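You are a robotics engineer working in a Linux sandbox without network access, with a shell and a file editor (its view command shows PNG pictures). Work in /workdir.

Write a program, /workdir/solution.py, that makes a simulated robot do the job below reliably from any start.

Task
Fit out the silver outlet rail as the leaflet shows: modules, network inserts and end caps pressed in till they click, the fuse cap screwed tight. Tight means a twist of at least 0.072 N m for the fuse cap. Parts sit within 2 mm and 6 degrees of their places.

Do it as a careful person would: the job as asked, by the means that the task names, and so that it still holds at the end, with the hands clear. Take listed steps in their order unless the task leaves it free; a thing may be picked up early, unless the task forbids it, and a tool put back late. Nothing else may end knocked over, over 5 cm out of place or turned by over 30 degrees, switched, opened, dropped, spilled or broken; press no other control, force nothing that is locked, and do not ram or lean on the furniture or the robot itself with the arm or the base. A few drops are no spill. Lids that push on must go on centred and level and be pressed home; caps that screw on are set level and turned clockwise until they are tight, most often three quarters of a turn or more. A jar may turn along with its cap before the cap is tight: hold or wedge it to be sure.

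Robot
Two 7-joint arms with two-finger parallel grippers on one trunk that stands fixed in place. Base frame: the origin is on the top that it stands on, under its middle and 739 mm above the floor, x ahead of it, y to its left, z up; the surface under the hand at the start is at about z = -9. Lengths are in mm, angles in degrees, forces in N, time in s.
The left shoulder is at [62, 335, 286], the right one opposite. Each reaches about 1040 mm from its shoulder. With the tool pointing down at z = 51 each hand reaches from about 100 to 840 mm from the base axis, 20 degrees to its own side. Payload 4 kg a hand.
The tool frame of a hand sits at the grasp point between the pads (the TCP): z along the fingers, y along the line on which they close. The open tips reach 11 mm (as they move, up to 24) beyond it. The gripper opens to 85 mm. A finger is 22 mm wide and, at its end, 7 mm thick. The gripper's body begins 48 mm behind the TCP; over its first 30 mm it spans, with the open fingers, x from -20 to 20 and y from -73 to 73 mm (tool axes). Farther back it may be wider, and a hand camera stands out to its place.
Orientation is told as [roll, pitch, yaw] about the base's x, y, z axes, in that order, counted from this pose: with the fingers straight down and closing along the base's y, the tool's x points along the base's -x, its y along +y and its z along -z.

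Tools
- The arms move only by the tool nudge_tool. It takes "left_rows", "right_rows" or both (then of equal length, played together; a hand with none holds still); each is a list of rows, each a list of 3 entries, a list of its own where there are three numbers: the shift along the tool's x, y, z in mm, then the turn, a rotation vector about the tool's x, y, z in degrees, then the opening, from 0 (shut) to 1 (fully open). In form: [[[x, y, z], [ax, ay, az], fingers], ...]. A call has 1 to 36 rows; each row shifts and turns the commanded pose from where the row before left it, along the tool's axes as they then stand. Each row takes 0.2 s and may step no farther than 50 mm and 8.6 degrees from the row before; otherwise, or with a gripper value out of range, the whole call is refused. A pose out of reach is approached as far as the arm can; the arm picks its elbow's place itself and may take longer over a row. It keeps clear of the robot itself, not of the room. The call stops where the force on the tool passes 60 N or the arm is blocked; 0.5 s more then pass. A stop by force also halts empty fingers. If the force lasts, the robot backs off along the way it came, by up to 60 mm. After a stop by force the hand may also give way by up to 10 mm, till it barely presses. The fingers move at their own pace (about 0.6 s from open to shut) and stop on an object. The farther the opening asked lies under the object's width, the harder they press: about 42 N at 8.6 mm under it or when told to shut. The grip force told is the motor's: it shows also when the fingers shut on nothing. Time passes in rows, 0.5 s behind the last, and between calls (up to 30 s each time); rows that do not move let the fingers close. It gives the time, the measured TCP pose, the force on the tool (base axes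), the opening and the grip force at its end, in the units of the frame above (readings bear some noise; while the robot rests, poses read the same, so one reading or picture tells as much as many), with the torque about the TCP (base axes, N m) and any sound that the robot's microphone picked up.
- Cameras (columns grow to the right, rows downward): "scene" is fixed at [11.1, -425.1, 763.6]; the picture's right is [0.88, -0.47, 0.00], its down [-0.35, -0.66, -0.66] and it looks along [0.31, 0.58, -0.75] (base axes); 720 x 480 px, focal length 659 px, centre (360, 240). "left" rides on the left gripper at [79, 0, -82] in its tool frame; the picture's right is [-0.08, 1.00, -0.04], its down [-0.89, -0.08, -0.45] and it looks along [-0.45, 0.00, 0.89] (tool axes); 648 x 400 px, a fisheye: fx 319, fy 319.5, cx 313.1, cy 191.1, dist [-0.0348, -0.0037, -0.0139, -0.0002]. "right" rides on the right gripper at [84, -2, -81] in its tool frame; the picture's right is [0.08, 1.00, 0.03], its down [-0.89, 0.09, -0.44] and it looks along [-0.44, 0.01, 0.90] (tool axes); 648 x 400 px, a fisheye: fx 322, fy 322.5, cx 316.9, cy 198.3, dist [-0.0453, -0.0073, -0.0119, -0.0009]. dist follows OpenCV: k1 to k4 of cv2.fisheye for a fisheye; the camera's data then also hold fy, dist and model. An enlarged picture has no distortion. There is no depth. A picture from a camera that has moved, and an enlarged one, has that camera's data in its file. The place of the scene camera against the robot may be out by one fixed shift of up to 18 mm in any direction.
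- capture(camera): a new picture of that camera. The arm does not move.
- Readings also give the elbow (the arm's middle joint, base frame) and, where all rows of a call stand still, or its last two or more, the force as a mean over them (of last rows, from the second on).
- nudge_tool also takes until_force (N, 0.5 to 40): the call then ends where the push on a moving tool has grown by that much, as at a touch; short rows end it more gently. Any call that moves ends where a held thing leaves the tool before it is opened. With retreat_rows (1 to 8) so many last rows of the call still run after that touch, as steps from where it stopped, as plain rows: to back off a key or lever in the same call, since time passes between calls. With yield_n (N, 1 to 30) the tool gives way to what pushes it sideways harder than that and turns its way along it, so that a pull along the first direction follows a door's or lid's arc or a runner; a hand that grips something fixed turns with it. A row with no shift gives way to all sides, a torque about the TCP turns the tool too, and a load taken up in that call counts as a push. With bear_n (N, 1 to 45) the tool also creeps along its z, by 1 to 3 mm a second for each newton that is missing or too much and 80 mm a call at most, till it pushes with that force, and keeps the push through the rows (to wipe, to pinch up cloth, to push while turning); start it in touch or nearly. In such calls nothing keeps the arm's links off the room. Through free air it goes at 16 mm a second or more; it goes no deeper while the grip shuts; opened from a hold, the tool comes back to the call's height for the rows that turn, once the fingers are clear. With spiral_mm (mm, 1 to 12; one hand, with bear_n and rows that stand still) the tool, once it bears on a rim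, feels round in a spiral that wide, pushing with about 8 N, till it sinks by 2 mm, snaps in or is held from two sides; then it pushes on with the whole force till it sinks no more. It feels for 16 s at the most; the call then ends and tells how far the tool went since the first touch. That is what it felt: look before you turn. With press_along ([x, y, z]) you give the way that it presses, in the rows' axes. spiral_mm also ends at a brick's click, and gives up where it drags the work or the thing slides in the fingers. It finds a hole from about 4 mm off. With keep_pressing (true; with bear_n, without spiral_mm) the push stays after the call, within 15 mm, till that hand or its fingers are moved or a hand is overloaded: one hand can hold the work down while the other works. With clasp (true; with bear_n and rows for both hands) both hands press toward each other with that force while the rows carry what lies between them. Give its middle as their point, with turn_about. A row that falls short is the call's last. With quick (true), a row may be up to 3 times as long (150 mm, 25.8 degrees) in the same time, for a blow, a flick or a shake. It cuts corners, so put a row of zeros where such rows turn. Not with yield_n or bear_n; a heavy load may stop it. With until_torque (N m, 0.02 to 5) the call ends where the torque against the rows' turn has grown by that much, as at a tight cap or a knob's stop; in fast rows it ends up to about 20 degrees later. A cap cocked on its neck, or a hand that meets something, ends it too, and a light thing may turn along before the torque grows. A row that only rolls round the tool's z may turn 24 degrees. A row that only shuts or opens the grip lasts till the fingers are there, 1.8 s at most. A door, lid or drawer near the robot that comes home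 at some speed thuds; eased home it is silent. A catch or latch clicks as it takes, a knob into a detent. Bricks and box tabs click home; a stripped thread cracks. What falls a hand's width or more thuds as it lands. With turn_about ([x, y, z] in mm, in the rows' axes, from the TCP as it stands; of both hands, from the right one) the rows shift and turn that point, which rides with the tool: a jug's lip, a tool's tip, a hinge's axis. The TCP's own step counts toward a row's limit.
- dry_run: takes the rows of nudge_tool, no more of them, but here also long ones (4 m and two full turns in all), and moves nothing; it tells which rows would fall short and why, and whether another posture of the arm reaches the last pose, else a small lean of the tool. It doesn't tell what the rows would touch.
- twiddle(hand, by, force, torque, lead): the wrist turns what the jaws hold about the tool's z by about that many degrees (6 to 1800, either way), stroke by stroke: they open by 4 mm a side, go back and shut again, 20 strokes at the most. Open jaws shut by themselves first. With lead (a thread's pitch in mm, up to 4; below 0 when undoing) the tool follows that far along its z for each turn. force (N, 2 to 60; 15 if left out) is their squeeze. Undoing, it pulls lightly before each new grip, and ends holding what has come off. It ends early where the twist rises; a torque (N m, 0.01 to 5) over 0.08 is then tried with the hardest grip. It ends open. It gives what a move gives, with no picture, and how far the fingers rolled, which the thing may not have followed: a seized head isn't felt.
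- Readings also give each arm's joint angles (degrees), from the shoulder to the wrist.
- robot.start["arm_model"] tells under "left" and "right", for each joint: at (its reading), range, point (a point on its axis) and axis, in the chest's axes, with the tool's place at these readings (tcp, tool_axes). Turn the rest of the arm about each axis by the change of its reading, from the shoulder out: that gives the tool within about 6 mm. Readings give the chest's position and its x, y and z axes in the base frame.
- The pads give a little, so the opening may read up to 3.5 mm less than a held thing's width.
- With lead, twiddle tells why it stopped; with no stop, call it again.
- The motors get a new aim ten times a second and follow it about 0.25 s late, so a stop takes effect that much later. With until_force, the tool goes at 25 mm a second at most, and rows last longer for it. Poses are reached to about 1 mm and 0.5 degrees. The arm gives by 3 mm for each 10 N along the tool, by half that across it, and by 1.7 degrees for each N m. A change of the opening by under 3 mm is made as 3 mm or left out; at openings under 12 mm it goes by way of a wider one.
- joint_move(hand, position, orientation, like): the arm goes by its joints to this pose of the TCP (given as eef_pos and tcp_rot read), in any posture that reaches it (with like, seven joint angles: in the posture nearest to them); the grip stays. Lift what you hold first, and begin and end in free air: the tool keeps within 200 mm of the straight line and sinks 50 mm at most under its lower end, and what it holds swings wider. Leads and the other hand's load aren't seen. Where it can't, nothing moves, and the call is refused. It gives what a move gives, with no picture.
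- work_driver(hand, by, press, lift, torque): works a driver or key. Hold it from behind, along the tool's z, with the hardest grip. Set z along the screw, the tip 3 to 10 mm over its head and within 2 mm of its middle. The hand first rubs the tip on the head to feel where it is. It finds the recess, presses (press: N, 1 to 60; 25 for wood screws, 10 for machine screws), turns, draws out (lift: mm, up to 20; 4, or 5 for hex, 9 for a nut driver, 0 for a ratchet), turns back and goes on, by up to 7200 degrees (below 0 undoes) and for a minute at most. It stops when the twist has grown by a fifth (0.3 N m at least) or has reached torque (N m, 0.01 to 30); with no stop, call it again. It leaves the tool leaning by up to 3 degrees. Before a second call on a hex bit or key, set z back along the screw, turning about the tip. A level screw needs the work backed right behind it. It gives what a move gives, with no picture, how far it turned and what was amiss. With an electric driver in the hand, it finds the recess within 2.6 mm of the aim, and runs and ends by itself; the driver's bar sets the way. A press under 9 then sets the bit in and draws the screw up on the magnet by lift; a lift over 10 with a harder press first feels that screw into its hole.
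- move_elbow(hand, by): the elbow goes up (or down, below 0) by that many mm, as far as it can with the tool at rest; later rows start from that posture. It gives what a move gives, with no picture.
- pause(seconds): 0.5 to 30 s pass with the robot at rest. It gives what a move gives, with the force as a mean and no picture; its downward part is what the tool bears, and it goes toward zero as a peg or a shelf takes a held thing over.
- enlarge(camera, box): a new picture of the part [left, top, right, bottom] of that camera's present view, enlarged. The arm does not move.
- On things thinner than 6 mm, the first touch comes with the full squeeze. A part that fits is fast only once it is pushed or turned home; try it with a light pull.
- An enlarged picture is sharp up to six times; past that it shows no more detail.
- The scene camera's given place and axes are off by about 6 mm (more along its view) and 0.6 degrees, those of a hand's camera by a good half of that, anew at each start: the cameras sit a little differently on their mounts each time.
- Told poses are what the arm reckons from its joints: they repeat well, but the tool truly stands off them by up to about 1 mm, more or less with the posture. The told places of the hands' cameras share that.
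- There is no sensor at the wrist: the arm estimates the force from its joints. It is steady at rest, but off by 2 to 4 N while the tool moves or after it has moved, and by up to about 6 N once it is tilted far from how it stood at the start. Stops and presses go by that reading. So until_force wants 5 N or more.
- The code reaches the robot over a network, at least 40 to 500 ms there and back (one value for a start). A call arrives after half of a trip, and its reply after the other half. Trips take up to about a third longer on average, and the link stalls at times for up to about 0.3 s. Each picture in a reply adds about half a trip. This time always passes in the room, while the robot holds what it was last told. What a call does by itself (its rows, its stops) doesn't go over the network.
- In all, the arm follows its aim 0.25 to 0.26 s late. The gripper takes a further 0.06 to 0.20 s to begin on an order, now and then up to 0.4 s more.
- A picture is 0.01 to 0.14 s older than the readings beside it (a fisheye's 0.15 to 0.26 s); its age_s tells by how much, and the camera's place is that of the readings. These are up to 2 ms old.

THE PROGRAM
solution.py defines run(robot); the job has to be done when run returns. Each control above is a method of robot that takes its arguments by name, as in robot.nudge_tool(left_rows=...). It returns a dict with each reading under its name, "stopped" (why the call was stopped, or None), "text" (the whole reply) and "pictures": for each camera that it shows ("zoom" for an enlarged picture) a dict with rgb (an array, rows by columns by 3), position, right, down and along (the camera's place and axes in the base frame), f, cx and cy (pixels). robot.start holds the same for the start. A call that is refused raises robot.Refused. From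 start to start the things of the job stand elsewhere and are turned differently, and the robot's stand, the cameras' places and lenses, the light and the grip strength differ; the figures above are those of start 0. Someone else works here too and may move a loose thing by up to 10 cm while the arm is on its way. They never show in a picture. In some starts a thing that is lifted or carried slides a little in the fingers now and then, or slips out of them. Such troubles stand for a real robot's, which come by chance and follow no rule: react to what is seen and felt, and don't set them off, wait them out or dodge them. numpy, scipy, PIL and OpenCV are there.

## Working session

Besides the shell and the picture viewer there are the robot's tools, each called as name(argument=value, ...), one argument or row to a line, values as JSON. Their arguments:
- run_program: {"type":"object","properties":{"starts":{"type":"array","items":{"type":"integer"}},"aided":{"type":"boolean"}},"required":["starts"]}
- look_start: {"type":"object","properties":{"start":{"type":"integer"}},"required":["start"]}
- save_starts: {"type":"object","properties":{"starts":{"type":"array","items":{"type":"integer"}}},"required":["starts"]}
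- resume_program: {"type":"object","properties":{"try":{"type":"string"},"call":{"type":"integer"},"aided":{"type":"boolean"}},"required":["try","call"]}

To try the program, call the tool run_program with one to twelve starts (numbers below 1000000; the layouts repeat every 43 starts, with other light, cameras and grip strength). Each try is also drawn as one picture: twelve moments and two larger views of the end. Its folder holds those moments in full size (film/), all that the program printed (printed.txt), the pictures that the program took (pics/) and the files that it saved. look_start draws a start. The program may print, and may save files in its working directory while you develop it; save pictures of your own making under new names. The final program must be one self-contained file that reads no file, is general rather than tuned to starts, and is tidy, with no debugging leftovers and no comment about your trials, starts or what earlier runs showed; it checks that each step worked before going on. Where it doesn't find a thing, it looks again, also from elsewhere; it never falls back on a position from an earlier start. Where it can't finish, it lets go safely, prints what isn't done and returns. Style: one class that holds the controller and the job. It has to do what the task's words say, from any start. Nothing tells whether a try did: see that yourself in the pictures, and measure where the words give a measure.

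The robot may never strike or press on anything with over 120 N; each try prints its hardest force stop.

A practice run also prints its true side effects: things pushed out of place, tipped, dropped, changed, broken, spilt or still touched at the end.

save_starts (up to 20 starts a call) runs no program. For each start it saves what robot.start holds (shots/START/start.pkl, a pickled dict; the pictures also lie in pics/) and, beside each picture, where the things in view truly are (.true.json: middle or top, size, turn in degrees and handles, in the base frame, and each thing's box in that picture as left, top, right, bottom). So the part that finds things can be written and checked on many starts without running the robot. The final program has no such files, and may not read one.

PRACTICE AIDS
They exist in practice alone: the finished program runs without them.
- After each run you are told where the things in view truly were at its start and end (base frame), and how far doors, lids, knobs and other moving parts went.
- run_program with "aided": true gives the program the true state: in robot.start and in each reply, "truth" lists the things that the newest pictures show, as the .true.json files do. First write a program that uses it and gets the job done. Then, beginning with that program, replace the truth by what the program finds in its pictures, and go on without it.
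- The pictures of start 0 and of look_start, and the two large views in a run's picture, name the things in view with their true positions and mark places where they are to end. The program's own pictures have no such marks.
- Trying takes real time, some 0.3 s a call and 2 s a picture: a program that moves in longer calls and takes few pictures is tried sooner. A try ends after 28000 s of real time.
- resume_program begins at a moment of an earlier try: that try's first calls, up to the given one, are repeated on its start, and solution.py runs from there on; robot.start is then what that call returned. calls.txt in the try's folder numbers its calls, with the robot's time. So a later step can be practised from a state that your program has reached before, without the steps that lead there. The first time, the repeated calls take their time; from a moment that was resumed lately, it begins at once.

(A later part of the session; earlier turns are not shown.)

run_program(
  starts=[0,2,3,49,55,58],
  aided=true,
)

```text
start 0: the program ran to its end; ended at 983 s after 406 calls; force stops 0; side effects: none; picture: runs/027_start0/film.png
truly, at the start (base frame, mm): black switch module middle [307.0, 76.0, 13.0], turned -56.0 degrees; grey fuse module middle [411.0, 278.0, 10.0], turned -119.0 degrees; white mains module middle [357.0, 2.0, 12.0], turned -73.0 degrees; white mains module middle [422.0, 11.0, 11.0], turned 135.0 degrees; red backup module middle [349.0, 286.0, 12.0], turned -137.0 degrees; green charger module middle [297.0, -63.0, 12.0], turned -88.0 degrees; yellow video module middle [343.0, 174.0, 12.0], turned -54.0 degrees; teal data module middle [383.0, 102.0, 12.0], turned -171.0 degrees; fuse cap middle [441.0, -68.0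, 3.0], turned 81.0 degrees; network insert middle [349.0, -108.0, 3.0], turned -55.0 degrees; blue end cap middle [291.0, 221.0, 5.0], turned -13.0 degrees; network insert middle [281.0, -166.0, 3.0], turned -160.0 degrees; blue end cap middle [401.0, -143.0, 16.0], turned 90.0 degrees; outlet rail leaflet middle [570.0, 167.0, 123.0], turned -83.0 degrees; outlet kit board middle [292.0, 45.0, -1.0], turned -86.0 degrees; outlet rail middle [221.0, 41.0, 12.0], turned -86.0 degrees
truly, at the end (base frame, mm): black switch module middle [308.0, 76.0, 13.0], turned -56.0 degrees; grey fuse module middle [215.0, 140.0, 23.0], turned -86.0 degrees; white mains module middle [358.0, 2.0, 12.0], turned -73.0 degrees; white mains module middle [424.0, 12.0, 11.0], turned 135.0 degrees; red backup module middle [349.0, 287.0, 12.0], turned -137.0 degrees; green charger module middle [298.0, -63.0, 12.0], turned -88.0 degrees; yellow video module middle [343.0, 175.0, 12.0], turned -54.0 degrees; teal data module middle [230.0, -79.0, 23.0], turned 94.0 degrees; fuse cap middle [215.0, 140.0, 42.0], turned -137.0 degrees; network insert middle [241.0, -78.0, 38.0], turned 93.0 degrees; blue end cap middle [211.0, 194.0, 19.0], turned 94.0 degrees; network insert middle [219.0, -79.0, 38.0], turned -86.0 degrees; blue end cap middle [232.0, -111.0, 19.0], turned -86.0 degrees; teal t-shirt middle [298.0, -371.0, 32.0], its own corners (two of the hem, then the upper outer ends) [[436.0, -406.0, -8.0], [298.0, -390.0, -8.0], [379.0, -289.0, -7.0], [372.0, -445.0, -9.0]], the middle of its top edge [157.0, -370.0, 0.0], 13% lying open

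start 2: the program ran to its end; ended at 958 s after 415 calls; force stops 0; side effects: none; picture: runs/027_start2/film.png
truly, at the start (base frame, mm): black switch module middle [388.0, 14.0, 21.0], turned -34.0 degrees; grey fuse module middle [476.0, 412.0, 17.0], turned -99.0 degrees; white mains module middle [436.0, 151.0, 24.0], turned 10.0 degrees; white mains module middle [472.0, 72.0, 24.0], turned 172.0 degrees; red backup module middle [320.0, 385.0, 24.0], turned 99.0 degrees; green charger module middle [321.0, 308.0, 24.0], turned 24.0 degrees; yellow video module middle [365.0, 196.0, 24.0], turned -42.0 degrees; teal data module middle [343.0, 74.0, 24.0], turned 167.0 degrees; fuse cap middle [456.0, 7.0, 22.0], turned -121.0 degrees; network insert middle [472.0, -62.0, 14.0], turned -163.0 degrees; blue end cap middle [425.0, 322.0, 16.0], turned 24.0 degrees; network insert middle [492.0, -79.0, 14.0], turned -97.0 degrees; blue end cap middle [407.0, -94.0, 16.0], turned 161.0 degrees; teal t-shirt middle [371.0, -290.0, 41.0], its own corners (two of the hem, then the upper outer ends) [[512.0, -314.0, 1.0], [374.0, -308.0, 1.0], [445.0, -202.0, 2.0], [452.0, -358.0, 0.0]], the middle of its top edge [232.0, -301.0, 9.0], 13% lying open; outlet rail leaflet middle [622.0, 167.0, 132.0], turned -82.0 degrees; outlet kit board middle [331.0, 124.0, 9.0], turned -82.0 degrees
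truly, at the end (base frame, mm): black switch module middle [388.0, 13.0, 21.0], turned -34.0 degrees; grey fuse module middle [236.0, 223.0, 37.0], turned 98.0 degrees; white mains module middle [436.0, 150.0, 24.0], turned 10.0 degrees; white mains module middle [472.0, 72.0, 24.0], turned 172.0 degrees; red backup module middle [320.0, 385.0, 24.0], turned 99.0 degrees; green charger module middle [322.0, 307.0, 24.0], turned 25.0 degrees; yellow video module middle [365.0, 195.0, 24.0], turned -42.0 degrees; teal data module middle [272.0, -23.0, 36.0], turned 98.0 degrees; fuse cap middle [236.0, 223.0, 58.0], turned 86.0 degrees; network insert middle [260.0, -25.0, 54.0], turned 98.0 degrees; blue end cap middle [427.0, 324.0, 16.0], turned -170.0 degrees; network insert middle [285.0, -22.0, 54.0], turned 98.0 degrees; blue end cap middle [227.0, 283.0, 32.0], turned 98.0 degrees; teal t-shirt middle [371.0, -290.0, 41.0], its own corners (two of the hem, then the upper outer ends) [[512.0, -314.0, 1.0], [374.0, -308.0, 1.0], [445.0, -202.0, 2.0], [452.0, -358.0, 0.0]], the middle of its top edge [232.0, -301.0, 9.0], 13% lying open

start 3: the program ran to its end; ended at 953 s after 419 calls; force stops 0; side effects: none; picture: runs/027_start3/film.png
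truly, at the start (base frame, mm): black switch module middle [344.0, -34.0, 11.0], turned -107.0 degrees; grey fuse module middle [459.0, 331.0, 13.0], turned 74.0 degrees; white mains module middle [398.0, 30.0, 14.0], turned 172.0 degrees; white mains module middle [324.0, 46.0, 14.0], turned -103.0 degrees; red backup module middle [347.0, 278.0, 14.0], turned -103.0 degrees; green charger module middle [391.0, 342.0, 14.0], turned -87.0 degrees; yellow video module middle [402.0, 144.0, 14.0], turned -21.0 degrees; teal data module middle [465.0, 105.0, 7.0], turned 175.0 degrees; fuse cap middle [431.0, -22.0, 11.0], turned 124.0 degrees; network insert middle [346.0, -92.0, 4.0], turned -148.0 degrees; blue end cap middle [418.0, 287.0, 18.0], turned 94.0 degrees; network insert middle [250.0, -169.0, 4.0], turned -84.0 degrees; blue end cap middle [398.0, -151.0, 6.0], turned -5.0 degrees; outlet rail leaflet middle [604.0, 76.0, 123.0], turned -95.0 degrees; teal t-shirt middle [265.0, -317.0, 32.0], its own corners (two of the hem, then the upper outer ends) [[397.0, -370.0, -8.0], [263.0, -336.0, -8.0], [355.0, -246.0, -7.0], [329.0, -400.0, -8.0]], the middle of its top edge [126.0, -299.0, 0.0], 13% lying open; outlet kit board middle [313.0, 96.0, 0.0], turned -94.0 degrees
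truly, at the end (base frame, mm): black switch module middle [344.0, -34.0, 11.0], turned -107.0 degrees; grey fuse module middle [244.0, 208.0, 26.0], turned 86.0 degrees; white mains module middle [398.0, 30.0, 14.0], turned 172.0 degrees; white mains module middle [324.0, 46.0, 13.0], turned -103.0 degrees; red backup module middle [347.0, 277.0, 13.0], turned -103.0 degrees; green charger module middle [391.0, 342.0, 13.0], turned -87.0 degrees; yellow video module middle [402.0, 144.0, 14.0], turned -21.0 degrees; teal data module middle [228.0, -26.0, 26.0], turned 86.0 degrees; fuse cap middle [120.0, 172.0, 4.0], turned 48.0 degrees; network insert middle [217.0, -25.0, 42.0], turned 86.0 degrees; blue end cap middle [248.0, 265.0, 22.0], turned 86.0 degrees; network insert middle [240.0, -27.0, 42.0], turned -94.0 degrees; blue end cap middle [226.0, -61.0, 22.0], turned -94.0 degrees; teal t-shirt middle [265.0, -317.0, 32.0], its own corners (two of the hem, then the upper outer ends) [[397.0, -370.0, -8.0], [263.0, -336.0, -8.0], [355.0, -246.0, -7.0], [329.0, -400.0, -8.0]], the middle of its top edge [126.0, -299.0, 0.0], 13% lying open

start 49: the program ran to its end; ended at 1006 s after 435 calls; force stops 0; side effects: none; picture: runs/027_start49/film.png
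truly, at the start (base frame, mm): black switch module middle [361.0, 126.0, 17.0], turned -107.0 degrees; grey fuse module middle [439.0, 329.0, 10.0], turned -129.0 degrees; white mains module middle [356.0, -28.0, 15.0], turned -166.0 degrees; white mains module middle [484.0, -16.0, 13.0], turned 12.0 degrees; red backup module middle [392.0, 212.0, 15.0], turned -97.0 degrees; green charger module middle [358.0, -99.0, 15.0], turned 95.0 degrees; yellow video module middle [386.0, 54.0, 15.0], turned 25.0 degrees; teal data module middle [515.0, 91.0, 10.0], turned -171.0 degrees; fuse cap middle [434.0, -110.0, 14.0], turned -97.0 degrees; network insert middle [372.0, -153.0, 7.0], turned 159.0 degrees; blue end cap middle [469.0, 234.0, 8.0], turned -74.0 degrees; network insert middle [424.0, -278.0, 1.0], turned -45.0 degrees; blue end cap middle [435.0, -175.0, 8.0], turned -174.0 degrees; outlet rail leaflet middle [641.0, -44.0, 127.0], turned -97.0 degrees; outlet kit board middle [355.0, 17.0, 3.0], turned -97.0 degrees; teal t-shirt middle [288.0, -394.0, 35.0], its own corners (two of the hem, then the upper outer ends) [[418.0, -453.0, -4.0], [285.0, -413.0, -4.0], [382.0, -328.0, -3.0], [348.0, -480.0, -5.0]], the middle of its top edge [150.0, -369.0, 3.0], 13% lying open
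truly, at the end (base frame, mm):

start 55: the program ran to its end; ended at 1128 s after 446 calls; force stops 0; side effects: the hand isn't clear of pw end; picture: runs/027_start55/film.png
truly, at the start (base frame, mm): black switch module middle [274.0, -123.0, 18.0], turned 131.0 degrees; grey fuse module middle [303.0, -333.0, 16.0], turned -70.0 degrees; white mains module middle [286.0, -58.0, 16.0], turned 96.0 degrees; white mains module middle [379.0, -285.0, 16.0], turned -74.0 degrees; red backup module middle [306.0, -245.0, 16.0], turned -31.0 degrees; green charger module middle [303.0, -168.0, 16.0], turned -77.0 degrees; yellow video module middle [412.0, 30.0, 8.0], turned 10.0 degrees; teal data module middle [377.0, -192.0, 16.0], turned -67.0 degrees; fuse cap middle [345.0, -352.0, 11.0], turned 89.0 degrees; network insert middle [246.0, -441.0, 8.0], turned -65.0 degrees; blue end cap middle [363.0, -64.0, 20.0], turned -143.0 degrees; network insert middle [254.0, -499.0, 2.0], turned 41.0 degrees; blue end cap middle [341.0, -437.0, 9.0], turned -67.0 degrees; outlet rail leaflet middle [556.0, -229.0, 128.0], turned -92.0 degrees; outlet kit board middle [282.0, -224.0, 3.0], turned -87.0 degrees; teal t-shirt middle [287.0, -641.0, 36.0], its own corners (two of the hem, then the upper outer ends) [[425.0, -676.0, -3.0], [288.0, -659.0, -4.0], [368.0, -559.0, -2.0], [361.0, -715.0, -4.0]], the middle of its top edge [147.0, -640.0, 4.0], 13% lying open
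truly, at the end (base frame, mm): black switch module middle [274.0, -123.0, 18.0], turned 131.0 degrees; grey fuse module middle [205.0, -130.0, 28.0], turned -87.0 degrees; white mains module middle [286.0, -59.0, 16.0], turned 96.0 degrees; white mains module middle [379.0, -285.0, 16.0], turned -74.0 degrees; red backup module middle [306.0, -246.0, 16.0], turned -31.0 degrees; green charger module middle [303.0, -168.0, 16.0], turned -77.0 degrees; yellow video module middle [412.0, 30.0, 8.0], turned 10.0 degrees; teal data module middle [218.0, -350.0, 28.0], turned -87.0 degrees; fuse cap middle [205.0, -130.0, 46.0], turned 14.0 degrees; network insert middle [207.0, -350.0, 43.0], turned 94.0 degrees; blue end cap middle [202.0, -76.0, 24.0], turned -87.0 degrees; network insert middle [229.0, -349.0, 44.0], turned 94.0 degrees; blue end cap middle [338.0, -437.0, 25.0], turned 90.0 degrees; teal t-shirt middle [287.0, -641.0, 36.0], its own corners (two of the hem, then the upper outer ends) [[425.0, -676.0, -3.0], [288.0, -659.0, -4.0], [368.0, -559.0, -2.0], [361.0, -715.0, -4.0]], the middle of its top edge [147.0, -640.0, 4.0], 13% lying open; outlet kit board middle [282.0, -225.0, 3.0], turned -87.0 degrees; outlet rail middle [211.0, -229.0, 17.0], turned -87.0 degrees
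CRASH SystemExit()

start 58: the program ran to its end; ended at 698 s after 353 calls; force stops 0; side effects: none; picture: runs/027_start58/film.png
truly, at the start (base frame, mm): black switch module middle [366.0, -170.0, 10.0], turned -76.0 degrees; grey fuse module middle [214.0, 139.0, 13.0], turned 27.0 degrees; white mains module middle [419.0, -98.0, 13.0], turned 32.0 degrees; white mains module middle [334.0, -115.0, 13.0], turned 36.0 degrees; red backup module middle [232.0, 76.0, 13.0], turned 101.0 degrees; green charger module middle [289.0, 175.0, 13.0], turned -49.0 degrees; yellow video module middle [295.0, -61.0, 13.0], turned -155.0 degrees; teal data module middle [389.0, 4.0, 13.0], turned 90.0 degrees; fuse cap middle [525.0, -122.0, 4.0], turned 154.0 degrees; network insert middle [409.0, -238.0, 7.0], turned 77.0 degrees; blue end cap middle [311.0, 98.0, 16.0], turned 13.0 degrees; network insert middle [384.0, -335.0, 4.0], turned -61.0 degrees; blue end cap middle [487.0, -207.0, 5.0], turned 122.0 degrees; teal t-shirt middle [502.0, -465.0, 32.0], its own corners (two of the hem, then the upper outer ends) [[642.0, -433.0, -8.0], [511.0, -481.0, -8.0], [537.0, -355.0, -7.0], [602.0, -497.0, -8.0]], the middle of its top edge [377.0, -528.0, 0.0], 13% lying open; outlet rail leaflet middle [544.0, 73.0, 123.0], turned -58.0 degrees
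truly, at the end (base frame, mm): black switch module middle [367.0, -169.0, 10.0], turned -76.0 degrees; grey fuse module middle [192.0, -46.0, 25.0], turned 121.0 degrees; white mains module middle [419.0, -98.0, 13.0], turned 32.0 degrees; white mains module middle [335.0, -114.0, 13.0], turned 36.0 degrees; red backup module middle [233.0, 76.0, 13.0], turned 101.0 degrees; green charger module middle [289.0, 176.0, 13.0], turned -49.0 degrees; yellow video module middle [296.0, -60.0, 13.0], turned -155.0 degrees; teal data module middle [309.0, -241.0, 24.0], turned -59.0 degrees; fuse cap middle [525.0, -122.0, 4.0], turned 154.0 degrees; network insert middle [299.0, -246.0, 40.0], turned 121.0 degrees; blue end cap middle [164.0, 1.0, 20.0], turned 121.0 degrees; network insert middle [319.0, -235.0, 40.0], turned -59.0 degrees; blue end cap middle [457.0, -262.0, 16.0], turned -60.0 degrees; teal t-shirt middle [502.0, -465.0, 32.0], its own corners (two of the hem, then the upper outer ends) [[642.0, -433.0, -8.0], [511.0, -481.0, -8.0], [537.0, -355.0, -7.0], [602.0, -497.0, -8.0]], the middle of its top edge [377.0, -528.0, 0.0], 13% lying open
```

```bash
cd /workdir; for n in 0 2 3 49 55 58; do echo "--$n"; grep "^!!\|HOOK\|leant" runs/027_start$n/log.txt | cut -c1-150 | uniq -c | tr -s ' ' | tr '\n' ';'; echo; done; grep -h twidd runs/027_start{0,2}/log.txt | sed 's/screw_tight<advance twidd//; s/by=90 force=25 torque=0.1 lead=1.5//' | cut -c1-260 | head -20
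```

```text
--0
 1 #80 254s move<travel nudge l rows=2 [214.4, 140.6, 106.9] [-0.3, 0.1, 138.3] F [-0.5, 0.5, 0.5] op 21.6 ['the left forearm leant on something, up to 3; 1 #81 257s move<set_in nudge l rows=1 [215.9, 141.4, 106.8] [0.0, -0.4, 138.7] F [-0.5, 0.8, 0.0] op 21.1 ['the left forearm leant on something, up to 4; 1 #95 285s move<screw_tight nudge l rows=12 [212.7, 141.1, 64.8] [1.0, -0.1, 88.4] F [-0.4, 0.5, 1.7] op 32.1 ['the left forearm leant on something, up ; 1 !! fuse cap: the left hand did not arrive: stopped in row 7 (left hand): the arm was blocked (forearm on something outside); the commanded pose is now; 1 #96 286s set_fingers<come_over nudge l rows=1 [212.5, 141.4, 64.3] [1.1, -0.1, 86.5] F [-0.1, -0.8, 0.1] op 32.1 ['the left forearm leant on something; 1 #97 287s move<withdraw nudge l rows=2 [211.1, 141.9, 68.4] [1.3, 0.0, 86.3] F [-0.4, -0.7, -0.8] op 32.1 ['the left forearm leant on something, up to ; 1 #98 288s move<withdraw nudge l rows=2 [210.0, 142.7, 70.1] [1.6, -0.1, 86.0] F [0.4, -1.3, -1.4] op 32.1 ['the left forearm leant on something, up to ; 1 #99 290s move<withdraw nudge l rows=2 [209.0, 142.8, 71.5] [1.8, -0.3, 85.9] F [2.7, -0.4, -2.3] op 32.3 ['the left forearm leant on something, up to ; 1 #100 291s move<withdraw nudge l rows=1 [206.5, 142.5, 74.0] [2.2, -0.4, 85.4] F [1.4, -0.3, -2.4] op 32.3 ['the left forearm leant on something, up to; 1 #101 292s move<withdraw nudge l rows=1 [204.9, 142.5, 75.1] [2.5, -0.5, 85.3] F [1.9, -0.4, -1.6] op 32.3 ['the left forearm leant on something, up to; 1 #102 293s set_fingers<come_over nudge l rows=1 [204.7, 142.5, 75.2] [2.5, -0.5, 85.3] F [2.1, -0.5, -1.4] op 32.3 ['the left forearm leant on somethin; 1 #103 294s move<withdraw nudge l rows=1 [201.8, 142.1, 78.6] [3.0, -0.5, 84.8] F [1.7, -0.3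, -1.8] op 32.3 ['the left forearm leant on something, up to; 1 #104 295s move<withdraw nudge l rows=1 [200.8, 142.2, 80.4] [3.3, -0.7, 84.5] F [2.3, -0.8, -2.1] op 32.3 ['the left forearm leant on something, up to; 1 #105 297s move<withdraw nudge l rows=1 [199.3, 142.2, 82.2] [3.6, -0.7, 84.2] F [2.5, 0.1, -2.8] op 32.3 ['the left forearm leant on something, up to ; 1 #263 718s assume<swing joint l [333.3, 268.5, 128.7] [-1.9, -35.3, -129.6] F [-0.1, -0.2, -1.2] op 49.1 q [-33 37 -34 113 -6 61 -45] dq 49 ['the le; 1 #264 724s assume<swing joint l [177.6, 300.6, 106.7] [52.8, -7.9, 68.6] F [1.6, -0.1, -2.5] op 49.1 q [ -6 52 -41 121 22 75 50] dq 1 ['the left fo; 1 !! end cap: the left arm was stopped: stopped (left hand): the arm was blocked (forearm on something outside); the commanded pose is now the measured ; 1 !! end cap: it does not go in;
--2
 1 !! insert: joint_move was refused: it found no way there; nothing moved; 1 !! end cap: it lies another way round; 1 !! end cap: it slipped out of the fingers; 6 !! end cap: the right arm finds no way;
--3
 1 !! fuse cap: it is not where it was; 2 !! end cap: it does not go in;
--49
 1 !! insert: the fingers did not close on it; 1 !! insert: joint_move was refused: it found no way there; nothing moved; 2 !! end cap: it lies another way round; 2 !! end cap: joint_move was refused: it found no way there; nothing moved;
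--55
 1 !! insert: it is not where it was; 1 !! insert: it lies another way round; 1 !! insert: no hand can take it; 1 !! end cap: the fingers did not close on it; 1 !! end cap: it lies another way round;
--58
 6 !! fuse cap: the right arm finds no way; 1 !! end cap: it lies another way round; 1 !! end cap: the right arm does not get there; 1 !! end cap: it lies another way round; 2 !! end cap: it does not go in;
#94 283s  l  [214.8, 141.4, 68.1] [0.0, -0.1, 48.5] F [-0.8, -0.1, -2.0] op 32.1 T [-0.01, -0.14, -0.05] ['fingers rolled: 90.0', 'strokes: 2']
#119 335s  r  [214.9, 140.3, 68.0] [0.1, 0.3, 58.7] F [-0.4, -0.6, 0.1] op 32.1 T [0.14, 0.03, 0.05] ['fingers rolled: 90.0', 'strokes: 2']
#126 352s  r  [214.4, 141.6, 67.9] [0.1, -0.4, 58.3] F [-1.3, -0.5, -0.6] op 32.1 T [0.15, 0.03, -0.13] ['fingers rolled: 90.0', 'strokes: 2']
#128 363s  r  [215.5, 141.2, 68.1] [0.2, 0.4, 58.4] F [-0.7, -0.8, -0.6] op 32.1 T [0.28, -0.01, -0.04] ['fingers rolled: 90.0', 'strokes: 2']
#130 374s  r  [214.6, 141.6, 67.5] [-0.3, -0.2, 58.3] F [-1.1, -1.8, -1.1] op 32.1 T [0.4, -0.01, -0.14] ['fingers rolled: 90.0', 'strokes: 2']
#132 385s  r  [215.2, 141.1, 68.9] [0.2, 0.1, 58.5] F [-0.4, -0.6, -0.5] op 32.1 T [0.17, 0.03, 0.05] ['fingers rolled: 90.0', 'strokes: 2']
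#134 396s  r  [214.7, 141.2, 67.5] [0.0, 0.0, 58.5] F [-0.7, -0.7, 0.4] op 32.1 T [0.16, 0.07, -0.02] ['fingers rolled: 90.0', 'strokes: 2']
#137 408s  r  [215.0, 141.0, 68.3] [0.1, 0.0, 58.3] F [-0.5, -1.8, -0.1] op 32.1 T [0.33, 0.08, 0.01] ['fingers rolled: 90.0', 'strokes: 2']
#139 419s  r  [215.0, 141.1, 68.1] [-0.4, 0.1, 58.1] F [-0.2, -1.1, 0.1] op 32.1 T [0.15, 0.13, 0.02] ['fingers rolled: 90.0', 'strokes: 2']
#142 431s  r  [215.0, 141.2, 67.7] [-0.2, 0.0, 58.5] F [-0.2, -0.4, -0.1] op 32.1 T [0.08, 0.09, -0.05] ['fingers rolled: 90.0', 'strokes: 2']
#145 444s  r  [215.1, 141.2, 69.0] [0.2, -0.3, 58.5] F [-0.1, -0.7, -0.5] op 32.1 T [0.23, 0.14, -0.02] ['fingers rolled: 90.0', 'strokes: 2']
#149 457s  r  [215.5, 141.3, 67.3] [0.1, 0.1, 58.4] F [0.2, -0.7, -0.6] op 32.1 T [0.12, 0.14, -0.11] ['fingers rolled: 90.0', 'strokes: 2']
#152 470s  r  [214.9, 140.9, 68.8] [-0.1, 0.1, 58.2] F [-0.5, -1.2, 0.8] op 32.1 T [0.27, 0.13, -0.06] ['fingers rolled: 90.0', 'strokes: 2']
#154 481s  r  [215.2, 141.6, 67.9] [0.0, -0.1, 58.8] F [0.1, -0.7, -1.2] op 32.1 T [0.07, 0.24, -0.18] ['fingers rolled: 90.0', 'strokes: 2']
#161 502s  r  [214.3, 141.6, 68.1] [0.1, -0.3, 140.1] F [-0.6, -1.5, 0.5] op 32.1 T [0.28, -0.03, -0.1] ['fingers rolled: 2.0', 'strokes: 2', 'stopped: the twist at the wrist rose to the torque asked for']
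#83 234s  r  [234.6, 223.7, 82.9] [0.0, 0.1, -37.0] F [-1.2, 1.0, -0.6] op 35.5 T [-0.17, -0.15, 0.22] ['fingers rolled: 90.0', 'strokes: 2']
#90 251s  r  [234.0, 224.0, 81.8] [0.2, 0.1, -36.6] F [-0.3, 1.0, 1.1] op 35.5 T [-0.1, -0.05, 0.01] ['fingers rolled: 90.0', 'strokes: 2']
#97 266s  r  [234.0, 224.3, 83.3] [-0.2, 0.0, -37.0] F [-0.9, 0.6, 1.2] op 35.5 T [0.07, -0.2, 0.15] ['fingers rolled: 90.0', 'strokes: 2']
#99 277s  r  [234.1, 224.1, 82.9] [0.1, -0.2, -36.8] F [-1.4, 1.1, 0.6] op 35.1 T [-0.07, -0.25, 0.13] ['fingers rolled: 90.0', 'strokes: 2']
#101 288s  r  [234.4, 224.2, 83.4] [-0.1, 0.0, -36.7] F [-0.8, 0.4, -0.3] op 35.1 T [-0.04, -0.03, 0.14] ['fingers rolled: 90.0', 'strokes: 2']
```

```bash
cd /workdir && ls && wc -l src/* && ls runs | tail -20
```

```text
build.py
dev.py
dims.py
dims2.py
ed.py
exlib.py
fake.py
ld.py
leaf_rect.py
lib_show.py
mont.py
old_closeups.py
pic.py
pics
room.py
runs
shots
solution.py
src
start0
t_a.py
t_b.py
t_board.py
t_c.py
t_cal.py
t_col.py
t_d.py
t_det.py
t_e.py
t_leaf.py
t_park.py
t_phys.py
t_plan.py
t_pos.py
t_short.py
t_survey.py
t_tour.py
t_tour2.py
t_true.py
t_up.py
t_up2.py
t_up3.py
trace.py
v
  147 src/a_geometry.py
  213 src/b_shapes.py
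  227 src/c_vision.py
  170 src/c_vision2.py
  185 src/d_arm.py
   14 src/e_room.py
   76 src/f_holds.py
  218 src/m_controller.py
  229 src/n_looking.py
  107 src/o_planning.py
  184 src/p_handling.py
   34 src/q_job.py
 1804 total
023_start49
023_start55
023_start58
023_start67
023_start81
023_start85
024_start0
025_start0
026_start0
026_start2
026_start3
026_start49
026_start55
026_start58
027_start0
027_start2
027_start3
027_start49
027_start55
027_start58
```

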